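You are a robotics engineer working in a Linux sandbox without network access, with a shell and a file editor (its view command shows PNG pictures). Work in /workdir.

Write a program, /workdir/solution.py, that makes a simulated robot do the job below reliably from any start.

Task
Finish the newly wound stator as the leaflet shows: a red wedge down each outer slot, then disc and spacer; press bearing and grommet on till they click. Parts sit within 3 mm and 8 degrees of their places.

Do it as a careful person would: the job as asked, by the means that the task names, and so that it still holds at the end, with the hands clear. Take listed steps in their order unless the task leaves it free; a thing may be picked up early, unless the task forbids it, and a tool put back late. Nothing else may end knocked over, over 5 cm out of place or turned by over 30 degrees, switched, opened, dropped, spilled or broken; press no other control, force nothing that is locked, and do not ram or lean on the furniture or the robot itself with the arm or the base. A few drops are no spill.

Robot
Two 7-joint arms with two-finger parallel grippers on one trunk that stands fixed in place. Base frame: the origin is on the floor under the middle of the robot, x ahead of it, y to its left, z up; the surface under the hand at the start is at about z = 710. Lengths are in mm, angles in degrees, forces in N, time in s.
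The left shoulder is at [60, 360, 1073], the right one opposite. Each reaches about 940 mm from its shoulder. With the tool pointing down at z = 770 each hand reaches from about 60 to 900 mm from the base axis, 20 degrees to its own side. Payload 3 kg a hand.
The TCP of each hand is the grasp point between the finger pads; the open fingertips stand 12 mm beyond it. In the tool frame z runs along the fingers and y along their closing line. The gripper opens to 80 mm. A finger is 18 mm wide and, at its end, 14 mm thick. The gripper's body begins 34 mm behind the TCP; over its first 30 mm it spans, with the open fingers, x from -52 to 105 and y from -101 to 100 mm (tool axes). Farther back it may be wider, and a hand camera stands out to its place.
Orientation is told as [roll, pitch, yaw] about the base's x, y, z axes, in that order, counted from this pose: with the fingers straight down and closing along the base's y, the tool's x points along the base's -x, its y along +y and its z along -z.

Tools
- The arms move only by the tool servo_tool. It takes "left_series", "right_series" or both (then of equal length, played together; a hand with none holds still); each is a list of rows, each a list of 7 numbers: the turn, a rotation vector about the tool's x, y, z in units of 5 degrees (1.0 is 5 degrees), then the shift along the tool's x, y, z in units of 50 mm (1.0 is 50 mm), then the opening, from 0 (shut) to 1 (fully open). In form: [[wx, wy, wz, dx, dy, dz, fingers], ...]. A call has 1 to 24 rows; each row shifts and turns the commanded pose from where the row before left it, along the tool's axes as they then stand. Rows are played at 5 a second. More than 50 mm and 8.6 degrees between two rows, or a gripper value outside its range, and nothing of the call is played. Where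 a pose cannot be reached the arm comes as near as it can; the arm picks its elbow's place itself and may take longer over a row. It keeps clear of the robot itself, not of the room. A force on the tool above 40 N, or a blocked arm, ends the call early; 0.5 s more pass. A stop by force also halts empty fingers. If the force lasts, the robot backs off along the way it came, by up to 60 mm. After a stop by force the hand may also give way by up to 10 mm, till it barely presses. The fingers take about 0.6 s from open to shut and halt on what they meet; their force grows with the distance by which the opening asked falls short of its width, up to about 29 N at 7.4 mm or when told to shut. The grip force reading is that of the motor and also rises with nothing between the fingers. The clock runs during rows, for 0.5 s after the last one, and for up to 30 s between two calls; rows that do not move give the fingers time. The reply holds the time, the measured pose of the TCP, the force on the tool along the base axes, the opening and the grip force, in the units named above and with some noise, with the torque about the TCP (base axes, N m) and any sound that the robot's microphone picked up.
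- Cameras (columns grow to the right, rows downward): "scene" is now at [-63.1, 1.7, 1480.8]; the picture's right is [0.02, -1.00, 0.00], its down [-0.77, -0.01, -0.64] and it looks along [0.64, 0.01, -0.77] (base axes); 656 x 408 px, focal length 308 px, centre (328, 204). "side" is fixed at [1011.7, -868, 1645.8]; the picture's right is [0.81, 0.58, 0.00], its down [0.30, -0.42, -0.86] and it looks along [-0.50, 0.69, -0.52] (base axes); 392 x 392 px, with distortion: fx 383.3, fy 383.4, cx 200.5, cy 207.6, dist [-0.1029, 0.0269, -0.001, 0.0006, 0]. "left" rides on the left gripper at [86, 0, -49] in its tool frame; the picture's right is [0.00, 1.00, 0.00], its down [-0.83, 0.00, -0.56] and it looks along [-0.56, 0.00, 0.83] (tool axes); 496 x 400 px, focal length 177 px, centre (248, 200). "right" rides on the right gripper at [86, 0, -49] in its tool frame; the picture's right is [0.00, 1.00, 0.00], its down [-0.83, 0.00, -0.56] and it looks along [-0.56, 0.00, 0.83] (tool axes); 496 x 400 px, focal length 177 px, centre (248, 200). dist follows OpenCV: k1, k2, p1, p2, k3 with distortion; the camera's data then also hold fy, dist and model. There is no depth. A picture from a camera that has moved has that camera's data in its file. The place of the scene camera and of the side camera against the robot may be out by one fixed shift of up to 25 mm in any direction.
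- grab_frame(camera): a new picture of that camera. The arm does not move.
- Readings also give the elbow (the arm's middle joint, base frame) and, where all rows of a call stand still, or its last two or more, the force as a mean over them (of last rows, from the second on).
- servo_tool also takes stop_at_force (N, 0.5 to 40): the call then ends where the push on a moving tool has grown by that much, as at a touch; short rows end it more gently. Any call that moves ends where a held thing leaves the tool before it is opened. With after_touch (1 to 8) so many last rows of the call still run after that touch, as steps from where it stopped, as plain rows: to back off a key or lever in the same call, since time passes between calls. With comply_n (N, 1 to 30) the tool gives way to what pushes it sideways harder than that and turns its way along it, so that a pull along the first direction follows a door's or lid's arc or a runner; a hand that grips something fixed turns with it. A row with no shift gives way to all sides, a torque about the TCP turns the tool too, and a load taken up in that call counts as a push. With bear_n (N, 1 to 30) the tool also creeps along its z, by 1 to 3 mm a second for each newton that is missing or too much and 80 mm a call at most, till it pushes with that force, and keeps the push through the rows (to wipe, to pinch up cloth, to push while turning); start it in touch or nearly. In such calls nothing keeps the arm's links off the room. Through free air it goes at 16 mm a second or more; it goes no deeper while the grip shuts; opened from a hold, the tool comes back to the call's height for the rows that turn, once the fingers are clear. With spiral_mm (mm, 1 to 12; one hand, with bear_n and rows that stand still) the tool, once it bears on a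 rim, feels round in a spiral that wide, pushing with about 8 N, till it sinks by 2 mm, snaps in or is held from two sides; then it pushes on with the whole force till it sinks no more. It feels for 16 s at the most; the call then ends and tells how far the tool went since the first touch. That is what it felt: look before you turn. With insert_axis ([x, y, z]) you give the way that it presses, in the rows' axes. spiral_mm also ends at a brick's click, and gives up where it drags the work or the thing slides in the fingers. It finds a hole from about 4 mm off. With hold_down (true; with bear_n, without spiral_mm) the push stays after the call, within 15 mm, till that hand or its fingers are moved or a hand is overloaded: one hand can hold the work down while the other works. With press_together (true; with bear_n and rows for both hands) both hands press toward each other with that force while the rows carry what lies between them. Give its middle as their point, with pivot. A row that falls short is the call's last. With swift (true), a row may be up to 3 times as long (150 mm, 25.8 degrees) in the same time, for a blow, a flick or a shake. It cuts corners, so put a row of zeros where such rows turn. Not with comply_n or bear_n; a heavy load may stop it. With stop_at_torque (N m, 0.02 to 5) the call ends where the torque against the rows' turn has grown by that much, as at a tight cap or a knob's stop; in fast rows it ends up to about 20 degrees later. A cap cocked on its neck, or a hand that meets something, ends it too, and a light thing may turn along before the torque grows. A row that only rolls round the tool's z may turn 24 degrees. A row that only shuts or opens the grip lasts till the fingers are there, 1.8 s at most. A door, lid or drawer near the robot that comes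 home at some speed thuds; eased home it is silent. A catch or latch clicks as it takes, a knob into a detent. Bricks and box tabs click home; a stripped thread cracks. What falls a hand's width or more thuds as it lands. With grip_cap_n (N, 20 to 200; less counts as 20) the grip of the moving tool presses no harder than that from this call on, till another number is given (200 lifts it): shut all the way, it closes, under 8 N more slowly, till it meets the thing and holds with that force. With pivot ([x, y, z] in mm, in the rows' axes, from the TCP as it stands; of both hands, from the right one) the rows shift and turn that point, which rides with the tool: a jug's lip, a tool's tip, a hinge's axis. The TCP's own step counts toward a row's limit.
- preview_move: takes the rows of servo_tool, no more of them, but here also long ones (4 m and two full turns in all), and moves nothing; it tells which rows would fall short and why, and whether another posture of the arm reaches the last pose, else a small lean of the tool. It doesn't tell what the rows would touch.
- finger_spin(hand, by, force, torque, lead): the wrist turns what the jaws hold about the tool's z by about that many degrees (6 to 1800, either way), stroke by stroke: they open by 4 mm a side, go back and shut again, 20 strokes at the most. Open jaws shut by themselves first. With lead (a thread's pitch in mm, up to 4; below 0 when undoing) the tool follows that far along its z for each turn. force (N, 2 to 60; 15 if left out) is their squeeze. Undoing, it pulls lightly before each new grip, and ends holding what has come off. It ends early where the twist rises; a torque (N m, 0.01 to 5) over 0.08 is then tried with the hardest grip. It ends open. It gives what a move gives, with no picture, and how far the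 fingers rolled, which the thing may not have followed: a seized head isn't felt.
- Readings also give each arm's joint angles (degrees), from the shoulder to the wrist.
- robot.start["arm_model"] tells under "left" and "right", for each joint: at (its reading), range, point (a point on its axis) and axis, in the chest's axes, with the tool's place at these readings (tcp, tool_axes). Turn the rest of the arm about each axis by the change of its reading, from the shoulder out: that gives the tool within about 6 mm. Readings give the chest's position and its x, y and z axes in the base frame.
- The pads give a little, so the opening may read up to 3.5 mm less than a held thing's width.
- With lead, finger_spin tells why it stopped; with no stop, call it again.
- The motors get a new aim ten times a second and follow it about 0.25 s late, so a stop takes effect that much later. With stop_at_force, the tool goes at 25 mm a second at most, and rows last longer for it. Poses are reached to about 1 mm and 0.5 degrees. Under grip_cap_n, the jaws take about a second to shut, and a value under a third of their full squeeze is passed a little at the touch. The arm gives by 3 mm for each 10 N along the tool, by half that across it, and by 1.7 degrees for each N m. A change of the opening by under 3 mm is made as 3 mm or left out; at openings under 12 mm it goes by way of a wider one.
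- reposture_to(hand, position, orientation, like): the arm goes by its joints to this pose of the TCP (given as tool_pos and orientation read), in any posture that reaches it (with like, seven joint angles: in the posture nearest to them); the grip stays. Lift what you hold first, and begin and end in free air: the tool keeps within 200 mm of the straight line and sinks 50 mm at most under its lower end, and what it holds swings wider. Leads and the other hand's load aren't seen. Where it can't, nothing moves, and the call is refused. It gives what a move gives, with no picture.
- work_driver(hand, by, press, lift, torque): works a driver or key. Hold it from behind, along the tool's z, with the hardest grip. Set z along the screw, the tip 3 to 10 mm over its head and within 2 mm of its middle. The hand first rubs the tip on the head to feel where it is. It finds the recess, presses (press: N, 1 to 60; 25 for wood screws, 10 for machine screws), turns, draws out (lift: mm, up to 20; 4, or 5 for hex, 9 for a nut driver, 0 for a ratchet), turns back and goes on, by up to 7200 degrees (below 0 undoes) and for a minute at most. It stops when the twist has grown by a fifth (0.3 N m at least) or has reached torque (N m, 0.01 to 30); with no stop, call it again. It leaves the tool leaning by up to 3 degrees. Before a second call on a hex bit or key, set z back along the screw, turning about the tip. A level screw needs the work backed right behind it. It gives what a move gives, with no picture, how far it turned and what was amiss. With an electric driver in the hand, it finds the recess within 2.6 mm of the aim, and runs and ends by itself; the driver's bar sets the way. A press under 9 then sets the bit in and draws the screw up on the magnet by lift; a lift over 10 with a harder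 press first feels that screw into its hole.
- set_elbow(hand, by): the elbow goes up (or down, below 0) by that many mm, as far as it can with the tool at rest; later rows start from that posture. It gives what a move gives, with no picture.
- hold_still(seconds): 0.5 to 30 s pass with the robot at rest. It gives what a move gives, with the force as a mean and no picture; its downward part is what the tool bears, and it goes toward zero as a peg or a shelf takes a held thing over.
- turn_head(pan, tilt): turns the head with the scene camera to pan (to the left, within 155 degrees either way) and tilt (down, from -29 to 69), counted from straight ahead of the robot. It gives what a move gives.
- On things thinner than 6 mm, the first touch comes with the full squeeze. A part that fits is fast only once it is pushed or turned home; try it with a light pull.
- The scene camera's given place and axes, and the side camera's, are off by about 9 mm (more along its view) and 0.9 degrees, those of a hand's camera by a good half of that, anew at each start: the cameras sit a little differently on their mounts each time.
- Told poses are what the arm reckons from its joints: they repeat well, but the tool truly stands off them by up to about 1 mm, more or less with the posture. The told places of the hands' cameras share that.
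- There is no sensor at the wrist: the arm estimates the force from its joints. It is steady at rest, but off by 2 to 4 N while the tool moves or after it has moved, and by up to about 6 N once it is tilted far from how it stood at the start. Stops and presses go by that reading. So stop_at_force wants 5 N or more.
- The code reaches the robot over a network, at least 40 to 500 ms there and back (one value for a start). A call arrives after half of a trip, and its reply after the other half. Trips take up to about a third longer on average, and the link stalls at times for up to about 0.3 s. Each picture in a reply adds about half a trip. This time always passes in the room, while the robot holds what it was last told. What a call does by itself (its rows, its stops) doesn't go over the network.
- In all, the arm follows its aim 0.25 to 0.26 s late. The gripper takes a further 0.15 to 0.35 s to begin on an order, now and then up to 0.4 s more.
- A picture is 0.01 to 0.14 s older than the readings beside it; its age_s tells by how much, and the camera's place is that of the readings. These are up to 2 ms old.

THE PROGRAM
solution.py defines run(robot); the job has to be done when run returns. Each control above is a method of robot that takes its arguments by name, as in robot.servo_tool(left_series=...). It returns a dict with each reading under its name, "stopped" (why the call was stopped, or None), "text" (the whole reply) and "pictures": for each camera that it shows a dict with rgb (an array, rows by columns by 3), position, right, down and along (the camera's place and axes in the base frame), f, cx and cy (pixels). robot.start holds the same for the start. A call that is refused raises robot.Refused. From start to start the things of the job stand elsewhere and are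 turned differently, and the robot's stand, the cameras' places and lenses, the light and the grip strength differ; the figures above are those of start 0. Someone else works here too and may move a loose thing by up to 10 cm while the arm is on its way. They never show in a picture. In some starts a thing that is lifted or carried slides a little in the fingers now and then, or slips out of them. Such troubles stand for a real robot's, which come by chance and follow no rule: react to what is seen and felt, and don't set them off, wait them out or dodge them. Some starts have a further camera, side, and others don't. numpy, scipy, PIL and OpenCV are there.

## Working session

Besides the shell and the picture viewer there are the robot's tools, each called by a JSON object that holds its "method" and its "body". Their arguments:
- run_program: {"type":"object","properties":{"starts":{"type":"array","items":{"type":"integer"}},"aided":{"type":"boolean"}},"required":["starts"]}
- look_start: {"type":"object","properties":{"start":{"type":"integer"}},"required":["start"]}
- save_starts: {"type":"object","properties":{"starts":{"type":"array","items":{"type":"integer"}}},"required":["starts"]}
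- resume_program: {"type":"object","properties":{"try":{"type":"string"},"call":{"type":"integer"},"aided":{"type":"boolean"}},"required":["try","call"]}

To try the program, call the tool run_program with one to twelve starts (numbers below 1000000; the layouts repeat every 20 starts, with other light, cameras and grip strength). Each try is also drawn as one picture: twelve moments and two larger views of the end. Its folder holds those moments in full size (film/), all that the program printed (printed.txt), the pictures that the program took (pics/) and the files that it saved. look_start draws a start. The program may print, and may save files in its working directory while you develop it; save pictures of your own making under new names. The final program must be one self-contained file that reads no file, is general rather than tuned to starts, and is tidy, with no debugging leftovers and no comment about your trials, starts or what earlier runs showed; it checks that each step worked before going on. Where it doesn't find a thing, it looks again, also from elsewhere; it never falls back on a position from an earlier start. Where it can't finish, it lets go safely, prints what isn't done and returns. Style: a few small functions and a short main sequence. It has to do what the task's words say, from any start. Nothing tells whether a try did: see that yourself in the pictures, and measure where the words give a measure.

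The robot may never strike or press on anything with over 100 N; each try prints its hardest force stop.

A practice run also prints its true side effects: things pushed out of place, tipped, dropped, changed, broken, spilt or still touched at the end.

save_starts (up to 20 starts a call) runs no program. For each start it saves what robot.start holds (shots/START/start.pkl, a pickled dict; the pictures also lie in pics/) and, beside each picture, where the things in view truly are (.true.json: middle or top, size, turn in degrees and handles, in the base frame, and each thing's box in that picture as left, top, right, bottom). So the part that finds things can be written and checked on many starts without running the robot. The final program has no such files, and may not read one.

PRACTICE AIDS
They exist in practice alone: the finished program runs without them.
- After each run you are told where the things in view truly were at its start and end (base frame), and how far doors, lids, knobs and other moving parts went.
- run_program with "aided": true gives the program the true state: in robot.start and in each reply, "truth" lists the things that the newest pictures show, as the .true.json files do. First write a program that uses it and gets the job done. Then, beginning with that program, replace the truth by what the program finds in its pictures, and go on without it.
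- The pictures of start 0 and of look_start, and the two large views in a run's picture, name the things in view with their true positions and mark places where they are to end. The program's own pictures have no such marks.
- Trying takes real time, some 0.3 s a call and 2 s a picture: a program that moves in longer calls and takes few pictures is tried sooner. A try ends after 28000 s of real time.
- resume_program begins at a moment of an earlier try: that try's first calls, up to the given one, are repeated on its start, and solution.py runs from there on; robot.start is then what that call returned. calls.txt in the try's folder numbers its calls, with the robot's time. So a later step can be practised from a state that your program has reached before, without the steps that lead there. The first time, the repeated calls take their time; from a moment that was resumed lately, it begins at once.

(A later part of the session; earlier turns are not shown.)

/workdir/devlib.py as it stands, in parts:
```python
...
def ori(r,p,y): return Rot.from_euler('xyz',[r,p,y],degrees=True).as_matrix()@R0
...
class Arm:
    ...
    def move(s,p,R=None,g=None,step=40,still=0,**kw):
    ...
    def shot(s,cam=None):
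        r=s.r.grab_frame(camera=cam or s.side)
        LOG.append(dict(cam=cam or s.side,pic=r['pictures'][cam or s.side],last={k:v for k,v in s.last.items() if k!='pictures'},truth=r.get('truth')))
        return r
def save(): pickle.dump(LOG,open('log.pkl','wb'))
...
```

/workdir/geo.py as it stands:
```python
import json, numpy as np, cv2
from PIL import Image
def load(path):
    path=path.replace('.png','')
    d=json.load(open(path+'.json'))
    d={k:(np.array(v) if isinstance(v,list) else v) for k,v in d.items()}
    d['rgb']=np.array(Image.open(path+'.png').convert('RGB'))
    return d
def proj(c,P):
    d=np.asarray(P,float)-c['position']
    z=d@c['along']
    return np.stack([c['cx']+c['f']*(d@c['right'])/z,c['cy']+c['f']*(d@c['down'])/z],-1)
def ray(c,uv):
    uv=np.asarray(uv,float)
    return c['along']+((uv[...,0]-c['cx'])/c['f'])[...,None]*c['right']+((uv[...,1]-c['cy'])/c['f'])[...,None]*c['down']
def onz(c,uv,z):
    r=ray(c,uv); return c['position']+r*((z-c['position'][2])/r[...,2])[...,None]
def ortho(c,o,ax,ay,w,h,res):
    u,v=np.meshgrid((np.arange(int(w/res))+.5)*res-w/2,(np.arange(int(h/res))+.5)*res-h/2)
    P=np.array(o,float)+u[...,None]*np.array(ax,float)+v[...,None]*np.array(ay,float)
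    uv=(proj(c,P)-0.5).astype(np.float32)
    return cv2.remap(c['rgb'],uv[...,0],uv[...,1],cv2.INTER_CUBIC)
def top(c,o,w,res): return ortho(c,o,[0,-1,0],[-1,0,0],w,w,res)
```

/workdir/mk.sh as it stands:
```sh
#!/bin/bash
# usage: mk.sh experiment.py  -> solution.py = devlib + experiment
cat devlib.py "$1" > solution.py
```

{"method": "run_program", "body": {"starts": [0]}}

```text
start 0: the program ran to its end; ended at 240 s after 281 calls; force stops 0; side effects: none; picture: runs/006_start0/film.png
truly, at the start (base frame, mm): long red wedge middle [513.0, 230.0, 735.0], turned -90.0 degrees; long red wedge middle [513.0, -170.0, 735.0], turned -90.0 degrees; long red wedge middle [513.0, 198.0, 735.0], turned -90.0 degrees; long red wedge middle [513.0, -202.0, 735.0], turned -90.0 degrees; long red wedge middle [513.0, 166.0, 735.0], turned -90.0 degrees; long red wedge middle [513.0, 134.0, 735.0], turned -90.0 degrees; long red wedge middle [513.0, 102.0, 735.0], turned -90.0 degrees; long red wedge middle [513.0, 70.0, 735.0], turned -90.0 degrees; green insulating disc middle [597.0, 195.0, 731.0], turned -90.0 degrees; brass spacer middle [620.0, 77.0, 723.0], turned 47.0 degrees; orange sealed bearing middle [614.0, -247.0, 723.0], turned -34.0 degrees; black grommet middle [553.0, -209.0, 725.0], turned 100.0 degrees; wedge and disc board middle [565.0, 150.0, 720.0], turned -90.0 degrees; wedge and bearing board middle [565.0, -250.0, 720.0], turned -90.0 degrees; newly wound stator middle [565.0, -50.0, 781.0], turned -90.0 degrees; stator leaflet middle [756.0, 2.0, 844.0], turned -90.0 degrees
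truly, at the end (base frame, mm): long red wedge middle [513.0, -170.0, 735.0], turned -90.0 degrees; long red wedge middle [513.0, -202.0, 735.0], turned -90.0 degrees; long red wedge middle [513.0, 166.0, 735.0], turned -90.0 degrees; long red wedge middle [513.0, -234.0, 735.0], turned -90.0 degrees; long red wedge middle [513.0, 134.0, 735.0], turned -90.0 degrees; long red wedge middle [513.0, -266.0, 735.0], turned -90.0 degrees; long red wedge middle [513.0, 102.0, 735.0], turned -90.0 degrees; long red wedge middle [513.0, -298.0, 735.0], turned -90.0 degrees; long red wedge middle [513.0, 70.0, 735.0], turned -90.0 degrees; long red wedge middle [513.0, -330.0, 735.0], turned -90.0 degrees; green insulating disc middle [597.0, 195.0, 731.0], turned -90.0 degrees; brass spacer middle [620.0, 77.0, 723.0], turned 47.0 degrees; orange sealed bearing middle [614.0, -247.0, 723.0], turned -34.0 degrees; black grommet middle [553.0, -209.0, 725.0], turned 100.0 degrees; newly wound stator middle [565.0, -50.0, 781.0], turned -90.0 degrees; wedge and bearing board middle [565.0, -250.0, 720.0], turned -90.0 degrees
```

```bash
cd /workdir; R=$(ls -d runs/* | tail -1); python3 -c "
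import matplotlib; print(matplotlib.__version__)"; cat > plot.py <<'E'
import numpy as np, cv2
def plot(series,out,W=1700,H=260):
    ims=[]
    cols=[(0,0,220),(0,150,0),(220,0,0),(0,0,0),(200,0,200),(0,160,200)]
    for title,ys in series:
        im=np.full((H,W,3),255,np.uint8); ys=[np.asarray(y,float) for y in ys]
        lo=min(np.nanmin(y) for y in ys); hi=max(np.nanmax(y) for y in ys)+1e-9
        for t in np.linspace(lo,hi,5):
            Y=int(H-15-(t-lo)/(hi-lo)*(H-35)); cv2.line(im,(50,Y),(W,Y),(220,220,220)); cv2.putText(im,'%.2f'%t,(0,Y+4),0,.4,(0,0,0))
        for y,c in zip(ys,cols):
            P=np.stack([55+np.arange(len(y))*(W-65)/max(1,len(y)-1),H-15-(y-lo)/(hi-lo)*(H-35)],1).astype(int)
            cv2.polylines(im,[P],False,c,1,cv2.LINE_AA)
            for p in P: cv2.circle(im,tuple(int(v) for v in p),2,c,-1)
        cv2.putText(im,title,(60,14),0,.5,(0,0,0)); ims.append(im)
    cv2.imwrite(out,np.vstack(ims))
E
python3 -c "
import pickle,numpy as np
from plot import plot
D=pickle.load(open('$R/D.pkl','rb'))
c=np.array([d[1] for d in D]);m=np.array([d[2] for d in D]);o=np.array([d[3] for d in D])
plot([('pos %d'%i,[m[:151,i]-c[0,i],c[:151,i]-c[0,i]]) for i in range(3)]+[('err',(m-c)[151:].T),('ori',o.T)],'/tmp/m.png')
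for t in ['r.7','r5','z2','z8','z8f','z8c']:
    k=[d[0]==t for d in D]; print(t,(m-c)[k].mean(0).round(2),(m-c)[k].std(0).round(2))
"
```

```text
r.7 [0.37 0.32 0.13] [0.3  0.31 0.34]
r5 [ 0.4  -0.01  0.12] [0.32 0.25 0.38]
z2 [ 0.28 -0.17  0.27] [0.11 0.23 0.25]
z8 [ 0.65 -0.22  0.24] [0.11 0.23 0.24]
z8f [ 0.76 -0.39  0.25] [0.16 0.22 0.29]
z8c [ 0.63 -0.27  0.22] [0.13 0.12 0.26]Traceback (most recent call last):
  File "<string>", line 2, in <module>
    import matplotlib; print(matplotlib.__version__)
    ^^^^^^^^^^^^^^^^^
ModuleNotFoundError: No module named 'matplotlib'
```

View /tmp/m.png

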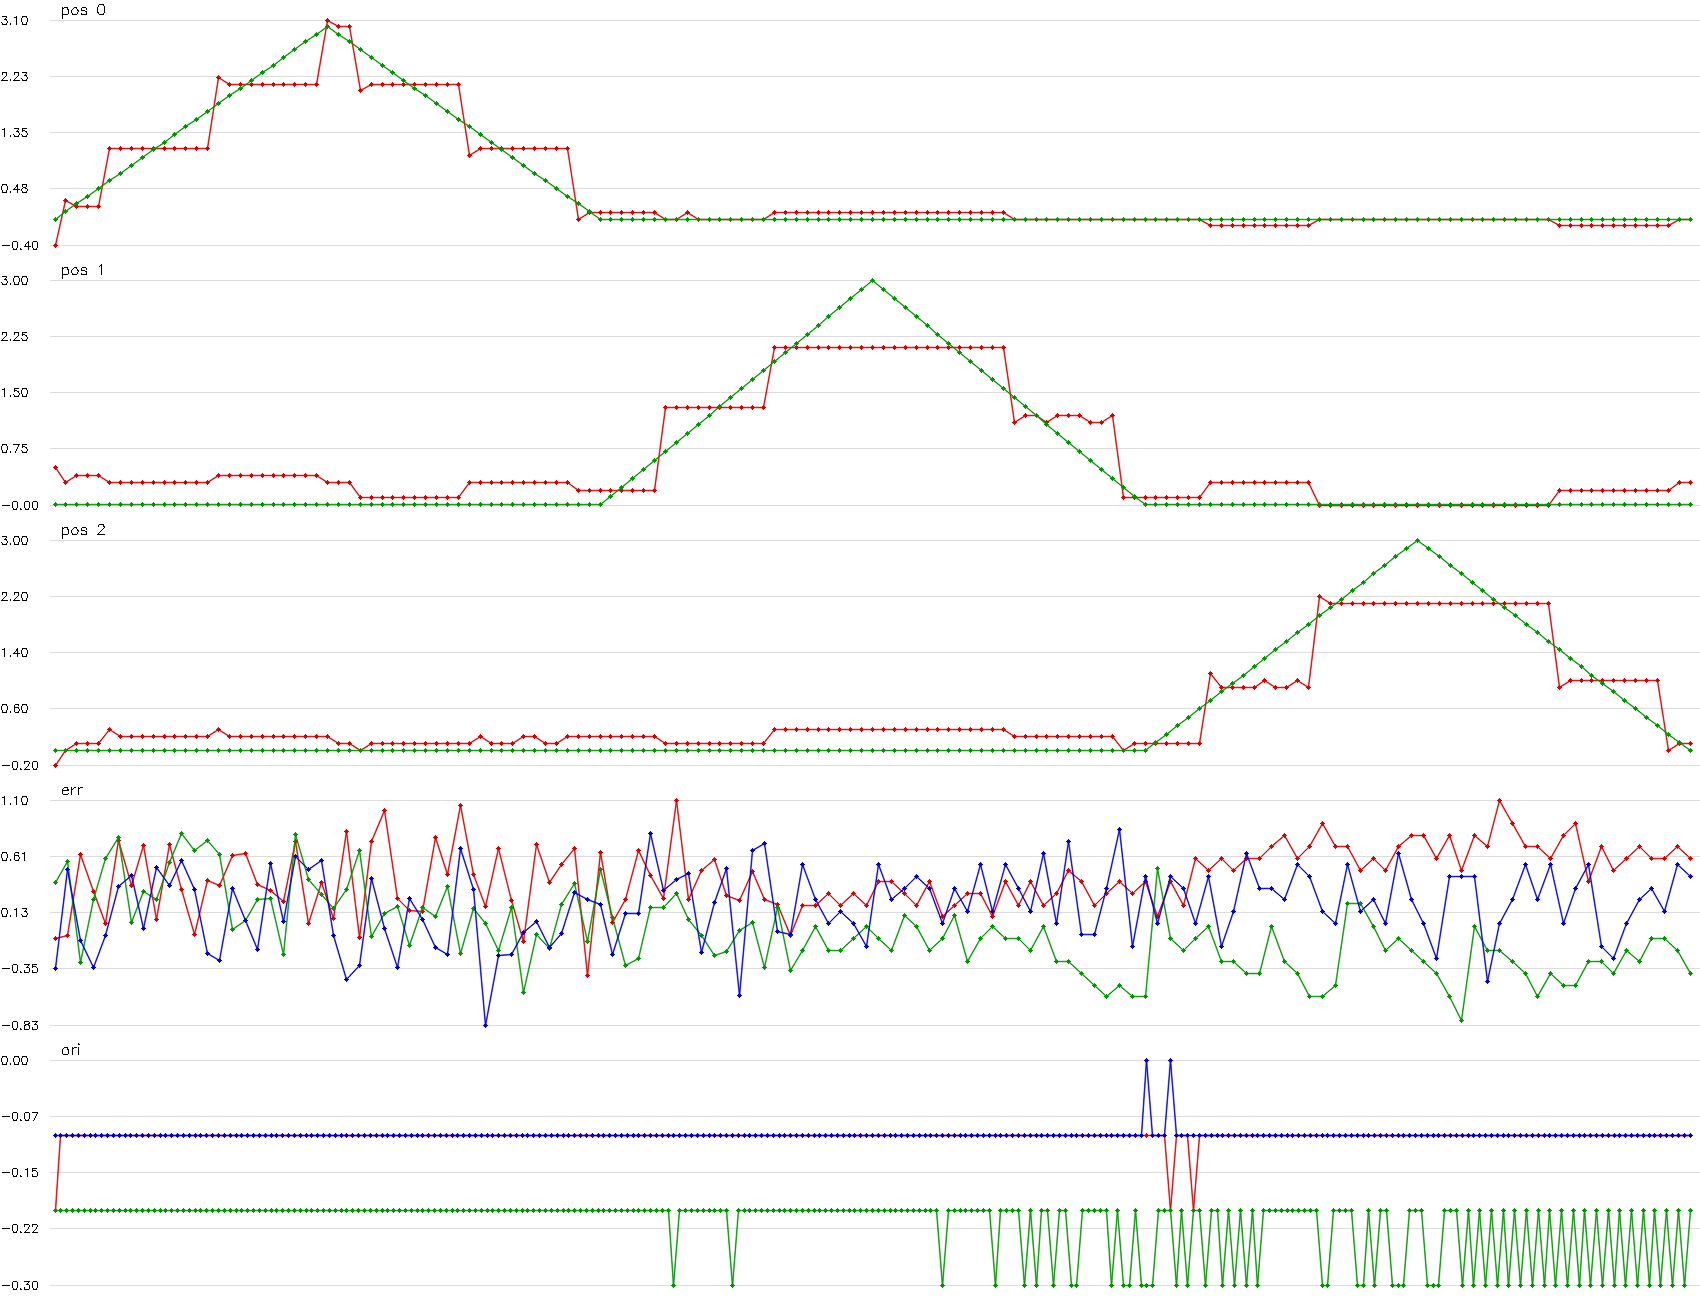

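```bash
cd /workdir; cat > exp/e5.py <<'E'
def run(robot):
    L=Arm(robot,'left'); A=Arm(robot,'right')
    S=np.array([565,-50,0.])
    for H,sg in ((A,-1),(L,1)):
        H.move([520,-50+sg*200,950],ori(0,0,0),g=0)
        H.move([565,-50,880],ori(0,0,0)); H.shot()
        H.move([625,-50,870],ori(0,0,0)); H.shot()
        H.move([625,-50,880],ori(0,25,0)); H.shot()
        H.move([565,-50,880],ori(0,0,0))
        for th in (165,135,105,75,45,15):
            th*=sg
            yaw=th-90*sg
            p=S+61*np.array([np.cos(np.radians(th)),np.sin(np.radians(th)),0])
            H.move([*H.p[:2],860]); H.move(p+[0,0,860],ori(0,0,yaw)); H.shot()
            H.move(p+[0,0,820],ori(0,0,yaw)); H.shot()
        H.move([*H.p[:2],880])
        H.move([500,-50+sg*300,1000],ori(0,0,0))
    save()
E
./mk.sh exp/e5.py
```

```text
(no output)
```

{"method": "run_program", "body": {"starts": [0]}}

```text
start 0: the program ran to its end; ended at 64 s after 80 calls; force stops 0; side effects: none; picture: runs/007_start0/film.png
truly, at the start (base frame, mm): long red wedge middle [513.0, 230.0, 735.0], turned -90.0 degrees; long red wedge middle [513.0, -170.0, 735.0], turned -90.0 degrees; long red wedge middle [513.0, 198.0, 735.0], turned -90.0 degrees; long red wedge middle [513.0, -202.0, 735.0], turned -90.0 degrees; long red wedge middle [513.0, 166.0, 735.0], turned -90.0 degrees; long red wedge middle [513.0, 134.0, 735.0], turned -90.0 degrees; long red wedge middle [513.0, 102.0, 735.0], turned -90.0 degrees; long red wedge middle [513.0, 70.0, 735.0], turned -90.0 degrees; green insulating disc middle [597.0, 195.0, 731.0], turned -90.0 degrees; brass spacer middle [620.0, 77.0, 723.0], turned 47.0 degrees; orange sealed bearing middle [614.0, -247.0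, 723.0], turned -34.0 degrees; black grommet middle [553.0, -209.0, 725.0], turned 100.0 degrees; wedge and disc board middle [565.0, 150.0, 720.0], turned -90.0 degrees; wedge and bearing board middle [565.0, -250.0, 720.0], turned -90.0 degrees; newly wound stator middle [565.0, -50.0, 781.0], turned -90.0 degrees; stator leaflet middle [756.0, 2.0, 844.0], turned -90.0 degrees
truly, at the end (base frame, mm): long red wedge middle [513.0, -170.0, 735.0], turned -90.0 degrees; long red wedge middle [513.0, -202.0, 735.0], turned -90.0 degrees; long red wedge middle [513.0, -234.0, 735.0], turned -90.0 degrees; long red wedge middle [513.0, -298.0, 735.0], turned -90.0 degrees; long red wedge middle [513.0, 70.0, 735.0], turned -90.0 degrees; long red wedge middle [513.0, -330.0, 735.0], turned -90.0 degrees; green insulating disc middle [597.0, 195.0, 731.0], turned -90.0 degrees; brass spacer middle [620.0, 77.0, 723.0], turned 47.0 degrees; orange sealed bearing middle [614.0, -247.0, 723.0], turned -34.0 degrees; black grommet middle [553.0, -209.0, 725.0], turned 100.0 degrees; wedge and bearing board middle [565.0, -250.0, 720.0], turned -90.0 degrees; wedge and disc board middle [565.0, 150.0, 720.0], turned -90.0 degrees; copper wire middle [680.0, 433.0, 718.0]; newly wound stator middle [565.0, -50.0, 781.0], turned -90.0 degrees; stator leaflet middle [756.0, 2.0, 844.0], turned -90.0 degrees; wedging block middle [565.0, -50.0, 730.0], turned -90.0 degrees
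 32.2
l [520. 150. 950.] -> [519.6 150.3 949.3] [0.0, 0.3, 0.2] F [0.3, 1.3, -0.1] w 0.0 22.8 t 33.3
l [565. -50. 880.] -> [564.8 -50.5 880.3] [0.4, -0.3, -0.2] F [1.1, 0.1, -1.6] w 0.0 22.9 t 35.1
l [625. -50. 870.] -> [626.2 -50.2 870.8] [-0.2, -0.1, 0.3] F [-0.9, 1.1, 0.1] w 0.0 22.9 t 36.2
l [625. -50. 880.] -> [624.2 -49.3 880.6] [-0.3, 25.1, -0.4] F [-0.3, 1.1, 0.2] w 0.0 23.0 t 37.6
l [565. -50. 880.] -> [564.5 -50.1 879.6] [0.1, 0.0, 0.0] F [1.0, -0.2, -1.9] w 0.0 22.0 t 39.3
l [564.5 -50.1 860. ] -> [564.5 -50.3 860. ] [0.0, 0.0, 0.0] F [0.6, -0.5, -0.6] w 0.0 22.4 t 40.1
l [506.1 -34.2 860. ] -> [506.1 -33.9 859.3] [-0.2, -0.1, 75.0] F [0.4, 1.3, 0.5] w 0.0 22.6 t 42.6
l [506.1 -34.2 820. ] -> [506.4 -33.8 821.4] [0.3, 0.1, 74.9] F [1.1, -0.2, 0.4] w 0.0 22.5 t 43.5
l [506.4 -33.8 860. ] -> [505.7 -34.4 858.4] [0.2, 0.1, 74.9] F [0.1, 0.2, -0.9] w 0.0 22.7 t 44.4
l [521.9  -6.9 860. ] -> [522.4  -6.7 860.9] [0.2, 0.0, 45.0] F [0.8, -0.1, -0.7] w 0.0 22.7 t 45.9
l [521.9  -6.9 820. ] -> [521.6  -6.6 819.3] [-0.2, 0.0, 45.1] F [-0.9, 0.4, 1.3] w 0.0 22.8 t 47.1
l [521.6  -6.6 860. ] -> [521.7  -7.5 860.4] [-0.3, 0.0, 45.1] F [-0.1, -0.9, -0.4] w 0.0 22.3 t 48.1
l [549.2   8.9 860. ] -> [549.5   9.  860. ] [0.3, -0.2, 14.9] F [-0.5, 1.2, -0.6] w 0.0 22.0 t 49.6
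l [549.2   8.9 820. ] -> [548.8   8.9 819.5] [-0.1, 0.4, 14.9] F [0.8, 0.4, 1.8] w 0.0 23.0 t 50.7
l [548.8   8.9 860. ] -> [548.8   9.4 860. ] [-0.1, 0.3, 14.9] F [0.7, -0.1, -1.7] w 0.0 22.3 t 51.7
l [580.8   8.9 860. ] -> [580.5   8.5 860.3] [0.0, 0.2, -14.8] F [1.1, 0.2, -0.9] w 0.0 22.3 t 53.1
l [580.8   8.9 820. ] -> [580.7   8.6 820.1] [0.2, -0.5, -15.1] F [-0.1, 0.1, -0.2] w 0.0 22.8 t 54.2
l [580.7   8.6 860. ] -> [581.1   9.3 860.1] [0.2, -0.4, -15.1] F [0.2, 0.4, -0.2] w 0.0 22.3 t 55.0
l [608.1  -6.9 860. ] -> [608.6  -7.2 859.8] [-0.2, 0.0, -45.0] F [-0.5, 1.2, -1.5] w 0.0 22.3 t 56.4
l [608.1  -6.9 820. ] -> [608.9  -6.8 820.9] [-0.2, -0.1, -44.8] F [0.0, 0.0, 1.1] w 0.0 22.2 t 57.3
l [608.9  -6.8 860. ] -> [607.8  -7.  858.3] [-0.2, 0.0, -44.7] F [-1.0, -0.5, -2.3] w 0.0 22.6 t 58.2
l [623.9 -34.2 860. ] -> [624.3 -33.4 860.4] [0.0, 0.1, -75.2] F [0.6, 1.4, -0.5] w 0.0 22.7 t 59.5
l [623.9 -34.2 820. ] -> [623.7 -34.5 820.3] [0.0, 0.0, -74.9] F [1.5, -2.0, -1.1] w 0.0 22.5 t 60.6
l [623.7 -34.5 880. ] -> [623.7 -34.6 879.7] [0.0, 0.0, -74.9] F [0.9, 0.1, -0.7] w 0.0 23.0 t 61.7
l [ 500.  250. 1000.] -> [499.5 249.9 999. ] [-0.1, -0.1, 0.0] F [-0.4, -0.7, 2.0] w 0.0 22.1 t 64.2
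```

```bash
cd /workdir; R=$(ls -d runs/* | tail -1); echo $R; python3 -c "
import pickle,numpy as np
from geo import *
L=pickle.load(open('$R/log.pkl','rb'))
ims=[L[i]['pic']['rgb'][::-1,::-1] for i in (1,2,4,6,8,10,12,14,19)]
W=np.vstack([np.hstack(ims[i:i+3]) for i in (0,3,6)])
Image.fromarray(W).save('/tmp/m.png')
for l in L[:15]: print(l['last']['right_joint angles'],l['last']['right_force'])
"
```

```text
runs/007_start0
[19.0, 23.3, 12.8, 118.0, -7.8, 39.5, 36.6] [-0.2, 0.1, 0.6]
[18.2, 31.6, 11.3, 105.6, -8.3, 43.6, 34.0] [-0.5, 0.6, 0.3]
[14.5, 44.0, 14.9, 81.1, 1.1, 78.3, 26.9] [-0.5, 3.2, -0.2]
[33.5, 17.4, -0.2, 130.8, 0.4, 31.7, 108.2] [1.4, 1.3, -1.5]
[33.8, 23.0, -0.4, 129.9, -0.3, 27.4, 108.2] [-0.2, -0.4, 0.3]
[26.7, 17.3, 3.2, 131.0, -2.2, 31.5, 76.8] [0.3, 0.8, -0.4]
[26.9, 22.9, 2.9, 130.1, -2.5, 27.3, 77.0] [0.7, 0.0, -0.5]
[19.5, 19.7, 7.5, 127.2, -4.0, 33.5, 44.7] [-1.1, 1.3, 0.4]
[20.3, 24.8, 6.4, 126.9, -5.5, 28.2, 45.9] [0.3, 0.1, 0.4]
[14.3, 23.5, 11.4, 121.3, -8.3, 35.9, 16.3] [-1.0, 1.0, 0.2]
[14.8, 28.7, 10.6, 120.5, -9.1, 31.7, 16.9] [0.0, 0.6, 0.8]
[10.0, 28.4, 16.4, 114.0, -12.3, 39.3, -11.1] [-0.4, 0.4, -1.6]
[11.2, 32.9, 14.9, 113.4, -14.0, 35.3, -9.7] [-0.8, 0.9, -0.1]
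[7.7, 33.1, 21.4, 107.2, -17.2, 43.0, -36.5] [-0.3, 0.1, -0.4]
[7.6, 37.9, 21.1, 106.5, -20.5, 39.5, -34.2] [0.1, 1.4, -0.1]
```

View /tmp/m.png

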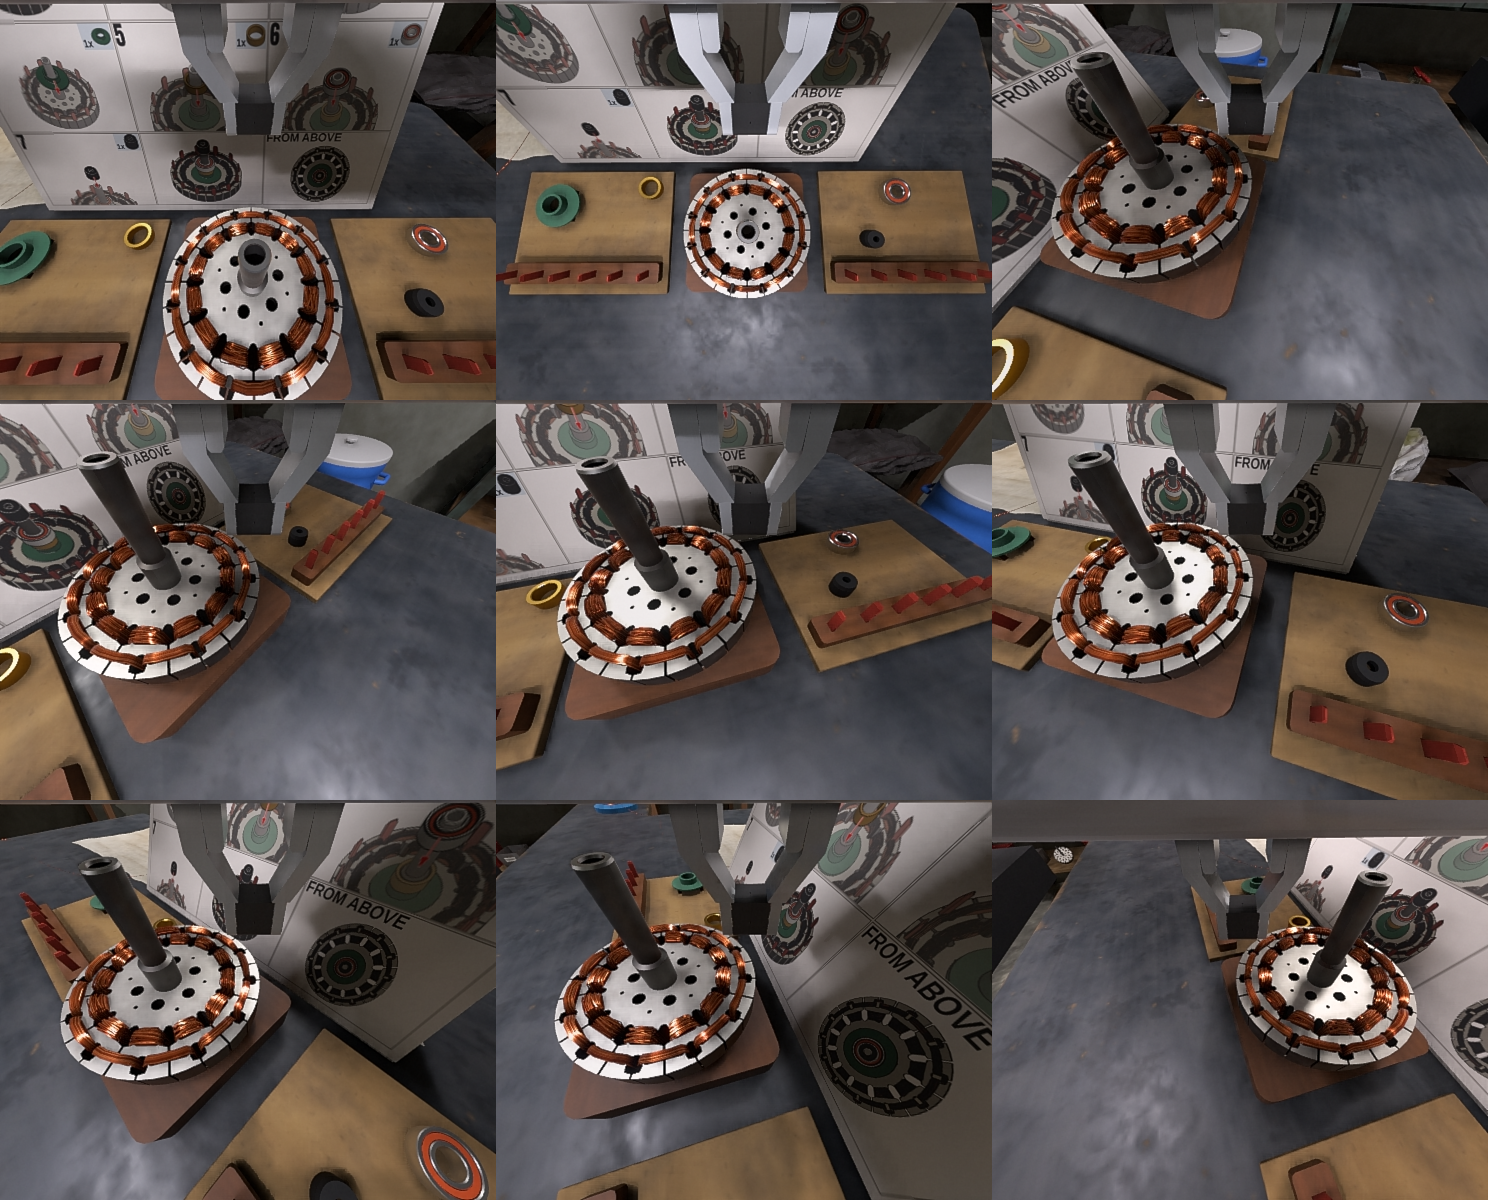

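```bash
cd /workdir; python3 -c "
import pickle,numpy as np
from geo import *
L=pickle.load(open('runs/007_start0/log.pkl','rb'))
ims=[top(L[i]['pic'],[565,-50,776],160,.2) for i in (1,2,8,16)]
for im in ims:
    cv2.circle(im,(400,400),330,(0,255,0),1); cv2.line(im,(400,0),(400,800),(0,255,0)); cv2.line(im,(0,400),(800,400),(0,255,0))
W=np.vstack([np.hstack(ims[i:i+2]) for i in (0,2)])
Image.fromarray(W).save('/tmp/m.png')
"
```

```text
(no output)
```

View /tmp/m.png

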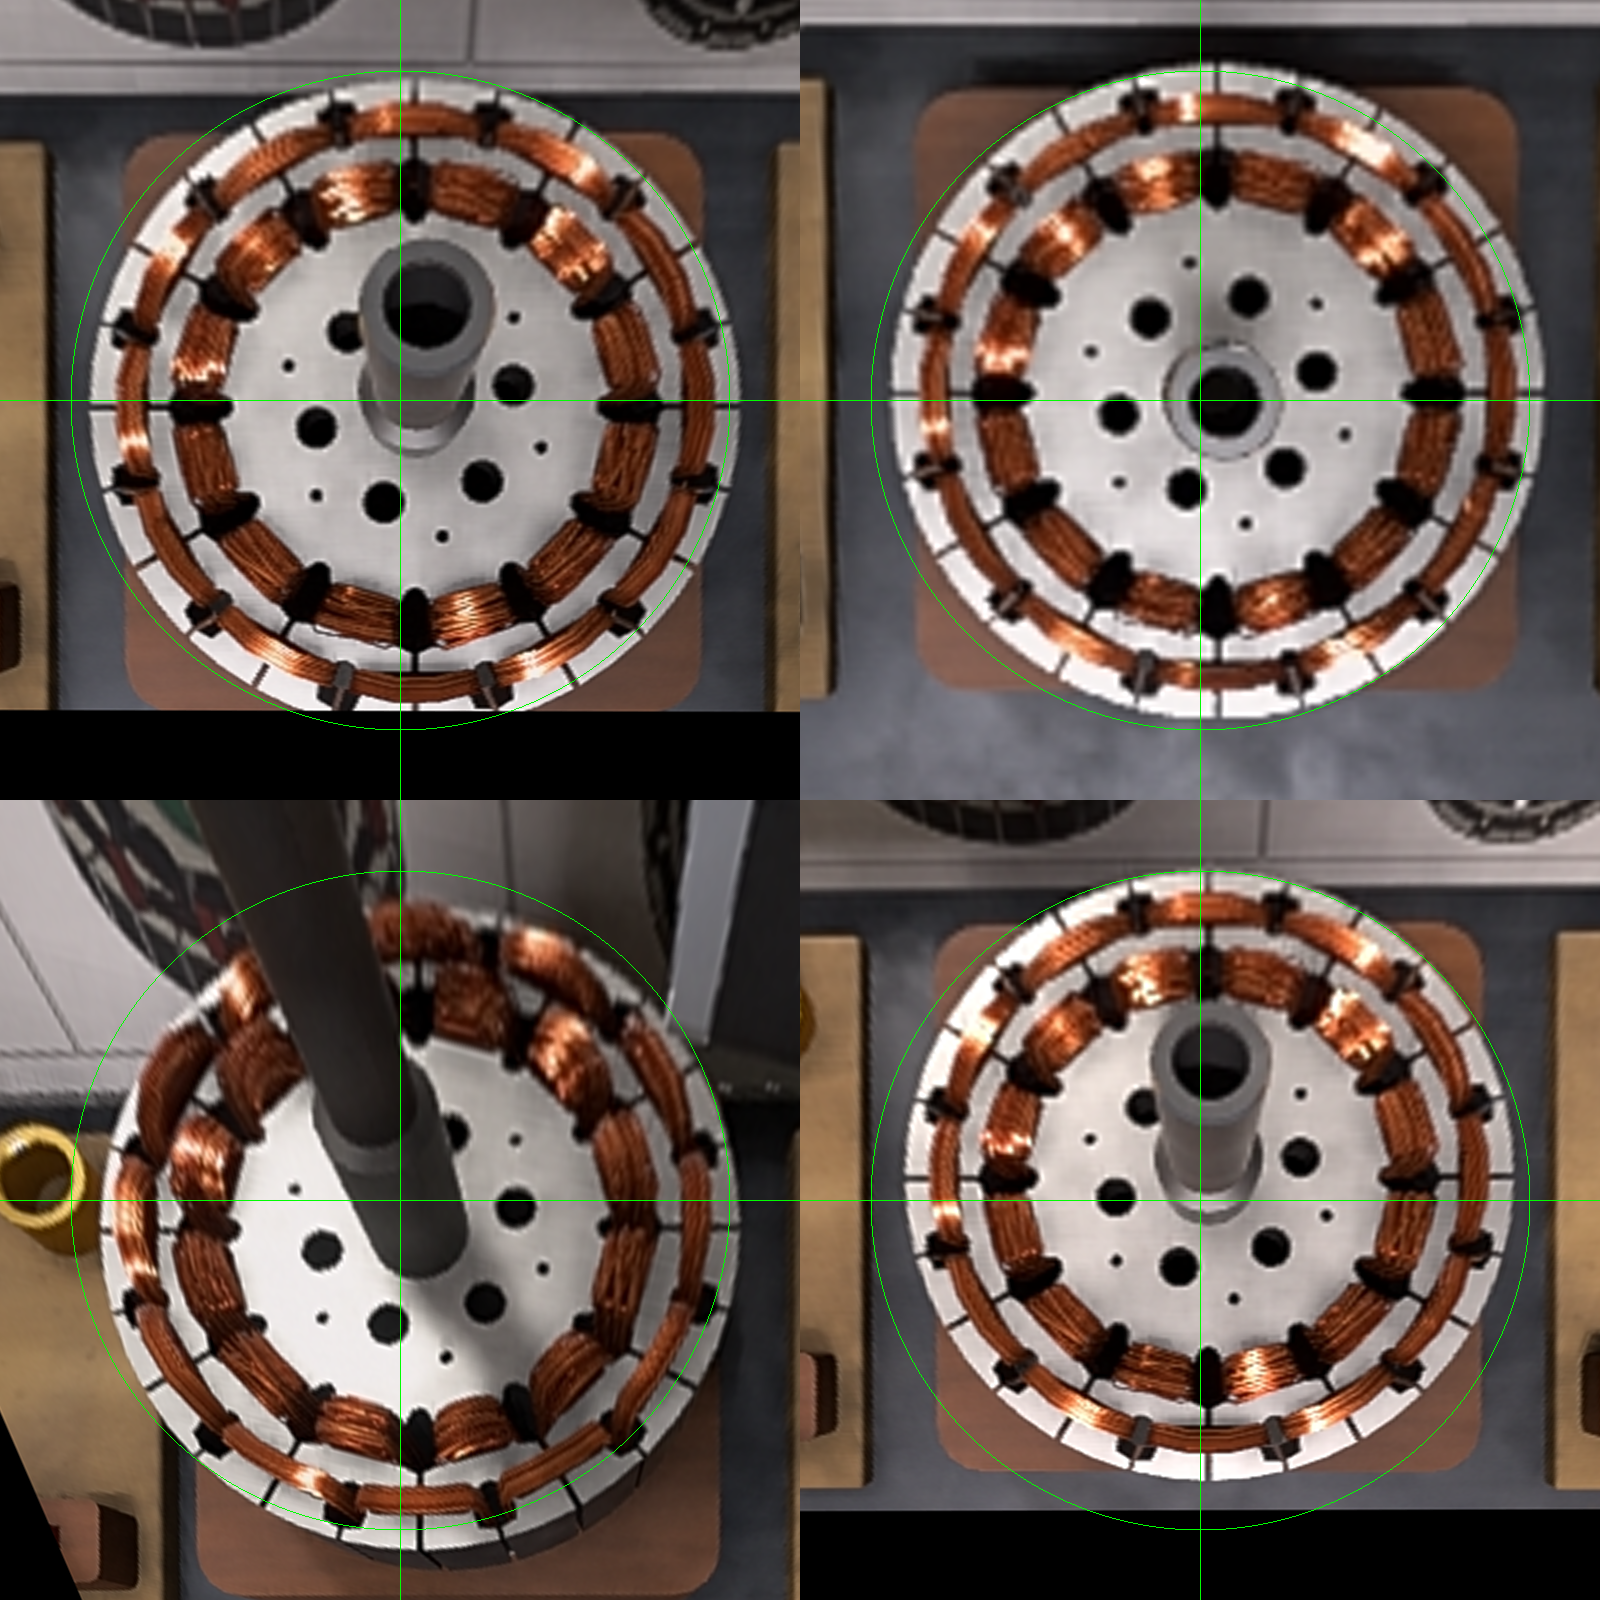

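```bash
cd /workdir; cat > fit0.py <<'E'
import pickle,numpy as np,cv2
from scipy.optimize import least_squares
from scipy.ndimage import map_coordinates, gaussian_filter1d
from scipy.spatial.transform import Rotation as Rot
from geo import *
np.set_printoptions(suppress=True,precision=2,linewidth=200)
def U(a): a=np.radians(a); return np.stack([np.cos(a),np.sin(a),0*a],-1)
G0=np.array([20.2,-18.5,4.0,26.8,11.5,1.3,66.0])
def model(G):
    P=[];N=[];K=[]
    for k in range(6):
        for a in np.arange(0,360,30.): P.append(G[0]*U(G[1]+60.*k)+G[2]*U(a));N.append(U(a));K.append(0)
        for a in np.arange(0,360,60.): P.append(G[3]*U(G[4]+60.*k)+G[5]*U(a));N.append(U(a));K.append(1)
    for k in range(24):
        for a in (3.75,7.5,11.25): P.append(G[6]*U(15.*k+a));N.append(-U(15.*k+a));K.append(2)
        for r in ((62.5,64.5) if k%2==0 else (64.9,)): P.append(r*U(15.*k));N.append(U(15.*k+90));K.append(3)
    for k in range(12):
        P.append(52*U(30.*k));N.append(U(30.*k+90));K.append(3)
    return np.array(P),np.array(N),np.array(K)
def corr(c,e):
    R=np.stack([c['right'],c['down'],c['along']],1); R=Rot.from_matrix(R).as_matrix()
    d=dict(c); d['position']=c['position']+R@e[:3]; R=R@Rot.from_rotvec(np.radians(e[3:6])).as_matrix()
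    d['right'],d['down'],d['along']=R.T; 
    if len(e)>6: d['f']=c['f']+e[6]
    return d
def measure(c,S,G,reach):
    P,N,K=model(G); P=P+S
    g=c['rgb'].min(2).astype(np.float32)
    uv=proj(c,P); T=np.cross(N,[0,0,1.]); t=proj(c,P+.1*T)-uv; t/=np.linalg.norm(t,axis=1)[:,None]
    n=t[:,::-1]*[1,-1]; n*=np.sign(np.sum(n*(proj(c,P+.1*N)-uv),1))[:,None]
    s=np.arange(-reach-2,reach+2.01,.25)
    pts=uv[:,None,None]+s[None,:,None,None]*n[:,None,None]+np.array([-.7,0,.7])[None,None,:,None]*t[:,None,None]
    pr=map_coordinates(g,[pts[...,1]-.5,pts[...,0]-.5],order=1,mode='nearest').mean(2)
    d1=gaussian_filter1d(pr,2.4,axis=1,order=1)*4; d2=gaussian_filter1d(pr,3,axis=1,order=2)*16
    r=np.where((K==3)[:,None],d2,d1)[:,7:-7]; s=s[7:-7]
    i=np.argmax(r[:,1:-1],1)+1; j=np.arange(len(i)); a,b,cc=r[j,i-1],r[j,i],r[j,i+1]
    off=s[i]+.25*np.clip(.5*(a-cc)/np.minimum(a-2*b+cc,-1e-6),-1,1)
    ok=(b>=a)&(b>=cc)&(b>.1*np.median(pr.max(1)))&(uv>4).all(1)&(uv<[492,396]).all(1)
    # hidden by shaft or windings
    v=c['position']-P; v=v/v[:,2:]
    for h in np.arange(0,62,3.): ok&=np.linalg.norm((P-S+h*v)[:,:2],axis=1)>(11.5 if h<20 else 9)
    for h in (3,6):
        rr=np.linalg.norm((P-S+h*v)[:,:2],axis=1); ok&=~(((rr>54)&(rr<60.5))|((rr>36)&(rr<49)))
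    return ok,uv+off[:,None]*n,n
def resid(c,S,G,m,bias=0):
    P,N,K=model(G); ok,q,n=m
    return (np.sum((proj(c,P+S)-q)*n,1)+bias*(K<3))[ok]
def template(res,scale):
    w=int(140/res)|1; y,x=np.mgrid[:w,:w]; X=-(y-w//2)*res/scale; Y=-(x-w//2)*res/scale; r=np.hypot(X,Y)
    T=np.zeros((w,w),np.float32); T[(r<35)|((r>49)&(r<54))|((r>60)&(r<66))]=1; T[r<10]=.4
    for k in range(6):
        p=G0[0]*U(G0[1]+60.*k); T[np.hypot(X-p[0],Y-p[1])<4]=0
    return cv2.GaussianBlur(T,(0,0),1)
def coarse(c,S):
    im=top(c,S,190,.7).min(2).astype(np.float32); best=None
    for sc in np.arange(.86,1.1,.02):
        r=cv2.matchTemplate(im,template(.7,sc),cv2.TM_CCOEFF_NORMED); _,v,_,l=cv2.minMaxLoc(r)
        if best is None or v>best[0]: best=(v,sc,(np.array(l)-(r.shape[0]-1)/2)*.7)
    v,sc,l=best; seen=S+[-l[1],-l[0],0]
    true=c['position']+(seen-c['position'])/sc
    R=np.stack([c['right'],c['down'],c['along']],1)
    return np.r_[R.T@(S-true),0,0,0],v
def pnp(c,S,G,e=None):
    if e is None: e,v=coarse(c,S)
    e=np.r_[e[:6],0]
    for reach in (4,3,2,1.5,1.5):
        m=measure(corr(c,e[:6]),S,G,reach)
        o=least_squares(lambda e:resid(corr(c,e[:6]),S,G,m,e[6]),e,loss='cauchy',f_scale=reach/6); e=o.x
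    return e,m,o.fun
if __name__=='__main__':
    L=pickle.load(open('runs/007_start0/log.pkl','rb'))
    S=np.array([565,-50,776.]); out=[]
    for l in L:
        e,m,r=pnp(l['pic'],S,G0); out.append((e,m)); print(l['cam'],e,m[0].sum(),np.median(abs(r)).round(2))
    pickle.dump(out,open('/tmp/pnp.pkl','wb'))
E
time python3 fit0.py
```

```text
right [ 2.8   4.87 -0.44  0.77 -0.1   0.18  0.01] 177 0.09
right [ 3.    4.1  -0.31  0.87 -0.02  0.09  0.13] 182 0.13
right [ 3.55  0.88 -1.68  0.59 -0.01  0.15 -0.  ] 222 0.1
right [ 2.57  4.31 -0.91  0.59  0.04  0.24  0.08] 159 0.1
right [ 2.94  4.59 -0.74  0.65  0.12  0.13  0.08] 143 0.14
right [ 3.01  4.01 -0.68  0.68  0.08  0.03  0.05] 164 0.09
right [ 3.36  3.8  -0.7   0.64 -0.07  0.07  0.09] 151 0.13
right [ 2.86  4.07 -0.73  0.65  0.18  0.07  0.  ] 161 0.11
right [ 3.05  4.54 -1.21  0.59  0.19  0.16  0.05] 148 0.14
right [ 2.94  4.29 -0.85  0.6   0.18  0.08  0.02] 164 0.12
right [ 3.41  4.25 -0.85  0.66  0.09  0.1   0.04] 151 0.13
right [ 3.43  4.29 -0.26  0.52  0.17  0.11 -0.  ] 161 0.12
right [ 3.42  4.62 -0.81  0.58  0.14  0.11  0.07] 148 0.1
right [ 3.51  4.66 -0.58  0.55  0.15  0.04 -0.  ] 164 0.1
right [ 3.59  4.4  -0.81  0.62  0.1   0.13  0.06] 151 0.13
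left [  0.51   3.14 -12.9    0.85   0.47   0.4   -0.01] 179 0.09
left [  0.4    3.19 -13.16   0.84   0.4    0.35   0.1 ] 195 0.11
left [  0.69  -0.84 -14.51   0.54   0.31   0.35  -0.01] 228 0.09
left [  0.38   1.99 -13.41   0.67   0.52   0.39  -0.02] 173 0.13
left [  0.4    2.02 -13.93   0.6    0.45   0.39   0.03] 154 0.13
left [  0.71   2.99 -13.24   0.9    0.37   0.52   0.01] 160 0.14
left [  0.13   1.87 -13.51   0.62   0.49   0.47   0.03] 145 0.13
left [ -0.54   2.27 -13.48   0.79   0.56   0.43   0.  ] 174 0.11
left [  0.1    2.36 -13.13   0.72   0.41   0.47   0.07] 153 0.13
left [  0.35   3.18 -12.8    0.75   0.39   0.5    0.06] 162 0.1
left [  0.11   2.84 -13.03   0.72   0.45   0.44   0.09] 147 0.13
left [  0.69   3.58 -12.82   0.77   0.36   0.54   0.01] 167 0.13
left [  0.08   3.34 -13.2    0.74   0.5    0.44   0.07] 150 0.11
left [  0.71   3.57 -12.61   0.83   0.39   0.47   0.06] 162 0.11
left [  0.86   3.37 -12.61   0.77   0.4    0.39   0.1 ] 146 0.13
real	0m26.777s
user	0m26.720s
sys	0m0.164s
```

```bash
cd /workdir; cat > fit1.py <<'E'
from fit0 import *
import fit0, functools
L=pickle.load(open('runs/007_start0/log.pkl','rb')); out=pickle.load(open('/tmp/pnp.pkl','rb'))
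_m=fit0.model
@functools.lru_cache(50)
def mm(G): return _m(np.array(G))
fit0.model=lambda G: mm(tuple(G))
for side,idx in (('right',range(15)),('left',range(15,30))):
  for freeG in (0,1):
    def un(x):
        e=x[:6]; S=x[6:9]; G=G0.copy()
        G[:6]=x[10:16]
        if freeG: G[6]=x[16]; e=np.r_[e,x[17]]
        return e,S,G,x[9]
    def f(x):
        e,S,G,b=un(x)
        return np.concatenate([resid(corr(L[i]['pic'],e),S,G,out[i][1],b) for i in idx])
    x=np.r_[out[idx[0]][0][:6],565,-50,776,0,G0,0]
    o=least_squares(f,x,loss='cauchy',f_scale=.4)
    print(side,o.x,np.median(abs(o.fun)))
    e,S,G,b=un(o.x)
    if not freeG:
      for i in idx:
        c=corr(L[i]['pic'],e)
        q=least_squares(lambda d:resid(c,S+d,G,out[i][1],b),np.zeros(3),loss='cauchy',f_scale=.3)
        print('   ',i,q.x,np.median(abs(q.fun)).round(2))
E
time python3 fit1.py
```

```text
right [  2.76   0.     4.75   0.49   0.04   0.07 565.47 -50.22 768.27  -0.55  20.59 -17.96   4.6   27.14  12.03   1.63  66.     0.  ] 0.2208601893600594
    0 [-0.23  0.55 -0.11] 0.08
    1 [0.12 0.1  0.28] 0.08
    2 [-0.02 -0.46 -0.43] 0.06
    3 [ 0.18  0.09 -0.33] 0.11
    4 [-0.46  0.16  0.16] 0.09
    5 [ 0.19 -0.26  0.21] 0.06
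    6 [-0.14 -0.2   0.85] 0.09
    7 [0.14 0.02 0.06] 0.07
    8 [-0.28 -0.04 -0.37] 0.1
    9 [ 0.05  0.19 -0.25] 0.06
    10 [-0.08 -0.08  0.34] 0.09
    11 [-0.11 -0.25  0.14] 0.07
    12 [-0.16 -0.19 -0.02] 0.08
    13 [ 0.02 -0.05 -0.27] 0.07
    14 [0.11 0.18 0.2 ] 0.08
right [  2.46  -0.11   4.35   0.45   0.12   0.1  565.46 -50.23 768.33  -0.18  20.65 -17.97   4.31  27.21  12.02   1.32  66.45   0.08] 0.21404194734303356
left [  0.76  -1.75  -7.42   0.6    0.52   0.43 564.98 -49.25 768.65  -0.09  20.47 -18.03   4.17  26.99  11.98   1.26  66.     0.  ] 0.15625514627225845
    15 [-0.08 -0.25  0.3 ] 0.07
    16 [-0.09  0.01 -0.41] 0.08
    17 [-0.    0.06 -0.2 ] 0.08
    18 [-0.1  -0.14  0.2 ] 0.08
    19 [-0.24  0.01 -0.4 ] 0.07
    20 [ 0.03 -0.16  0.  ] 0.09
    21 [0.08 0.08 0.15] 0.08
    22 [0.38 0.52 0.2 ] 0.08
    23 [0.06 0.07 0.22] 0.07
    24 [-0.15 -0.03 -0.04] 0.07
    25 [ 0.08 -0.02  0.03] 0.07
    26 [-0.16 -0.06 -0.22] 0.07
    27 [ 0.07  0.05 -0.32] 0.08
    28 [ 0.15 -0.09  0.02] 0.07
    29 [-0.14  0.    0.07] 0.11
left [  0.63  -1.69  -7.38   0.63   0.55   0.44 564.98 -49.25 768.58  -0.21  20.44 -18.03   4.28  26.95  11.98   1.37  65.82   0.21] 0.15000723627767185
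real	0m3.716s
user	0m6.953s
sys	0m0.082s
```

```bash
cd /workdir; cat > v1.py <<'E'
from fit0 import *
L=pickle.load(open('runs/005_start0/log.pkl','rb'))
e=np.array([2.76,0,4.75,.49,.04,.07]); S=np.array([565.47,-50.22,768.4])
def grid(im,res,step=1):
    h,w=im.shape[:2]; o=im.copy()
    for k in range(-100,101,step):
        c=(0,255,0) if k%5==0 else (0,120,255)
        cv2.line(o,(int(w/2+k/res),0),(int(w/2+k/res),h),c); cv2.line(o,(0,int(h/2+k/res)),(w,int(h/2+k/res)),c)
    return cv2.addWeighted(o,.3,im,.7,0)
ims=[]
for i,a in ((0,-75),(0,-105),(1,-75),(2,-105),(3,-75),(3,-105)):
    c=corr(L[i]['pic'],e); a=float(a)
    im=ortho(c,S+60*U(a),-U(a+90),-U(a),20,20,1/30); im=(255*(im/255.)**.55).astype(np.uint8)
    ims.append(grid(im,1/30)); print(c['position']-S, (c['position']-S)@U(a),(c['position']-S)@U(a+90))
Image.fromarray(np.vstack([np.hstack(ims[:3]),np.hstack(ims[3:])])).save('/tmp/m.png')
L=pickle.load(open('runs/004_start0/log.pkl','rb'))
ims=[]
for i in (5,7):
    c=corr(L[i]['pic'],e); 
    im=ortho(c,S+[0,0,25],[0,-1,0],[0,0,-1],150,110,1/6); im=(255*(im/255.)**.6).astype(np.uint8); ims.append(grid(im,1/6,5)); print(c['position']-S)
Image.fromarray(np.hstack(ims)).save('/tmp/m2.png')
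E
python3 v1.py
```

```text
[  2.51 -50.54  52.28] 49.472153530467885 -10.653857719801348
[  2.51 -50.54  52.28] 48.17107059720987 15.509565331581017
[ 17.79 -51.17  37.28] 54.02887322309538 3.9415899194395156
[-11.71 -36.27  41.98] 38.06228952983797 -1.9224082775669284
[  2.76 -56.87  28.36] 55.644658057092386 -12.05441039048254
[  2.76 -56.87  28.36] 54.21689265758172 17.382903402745214
[-149.08    2.17   76.38]
[-177.4     2.97   25.97]
```

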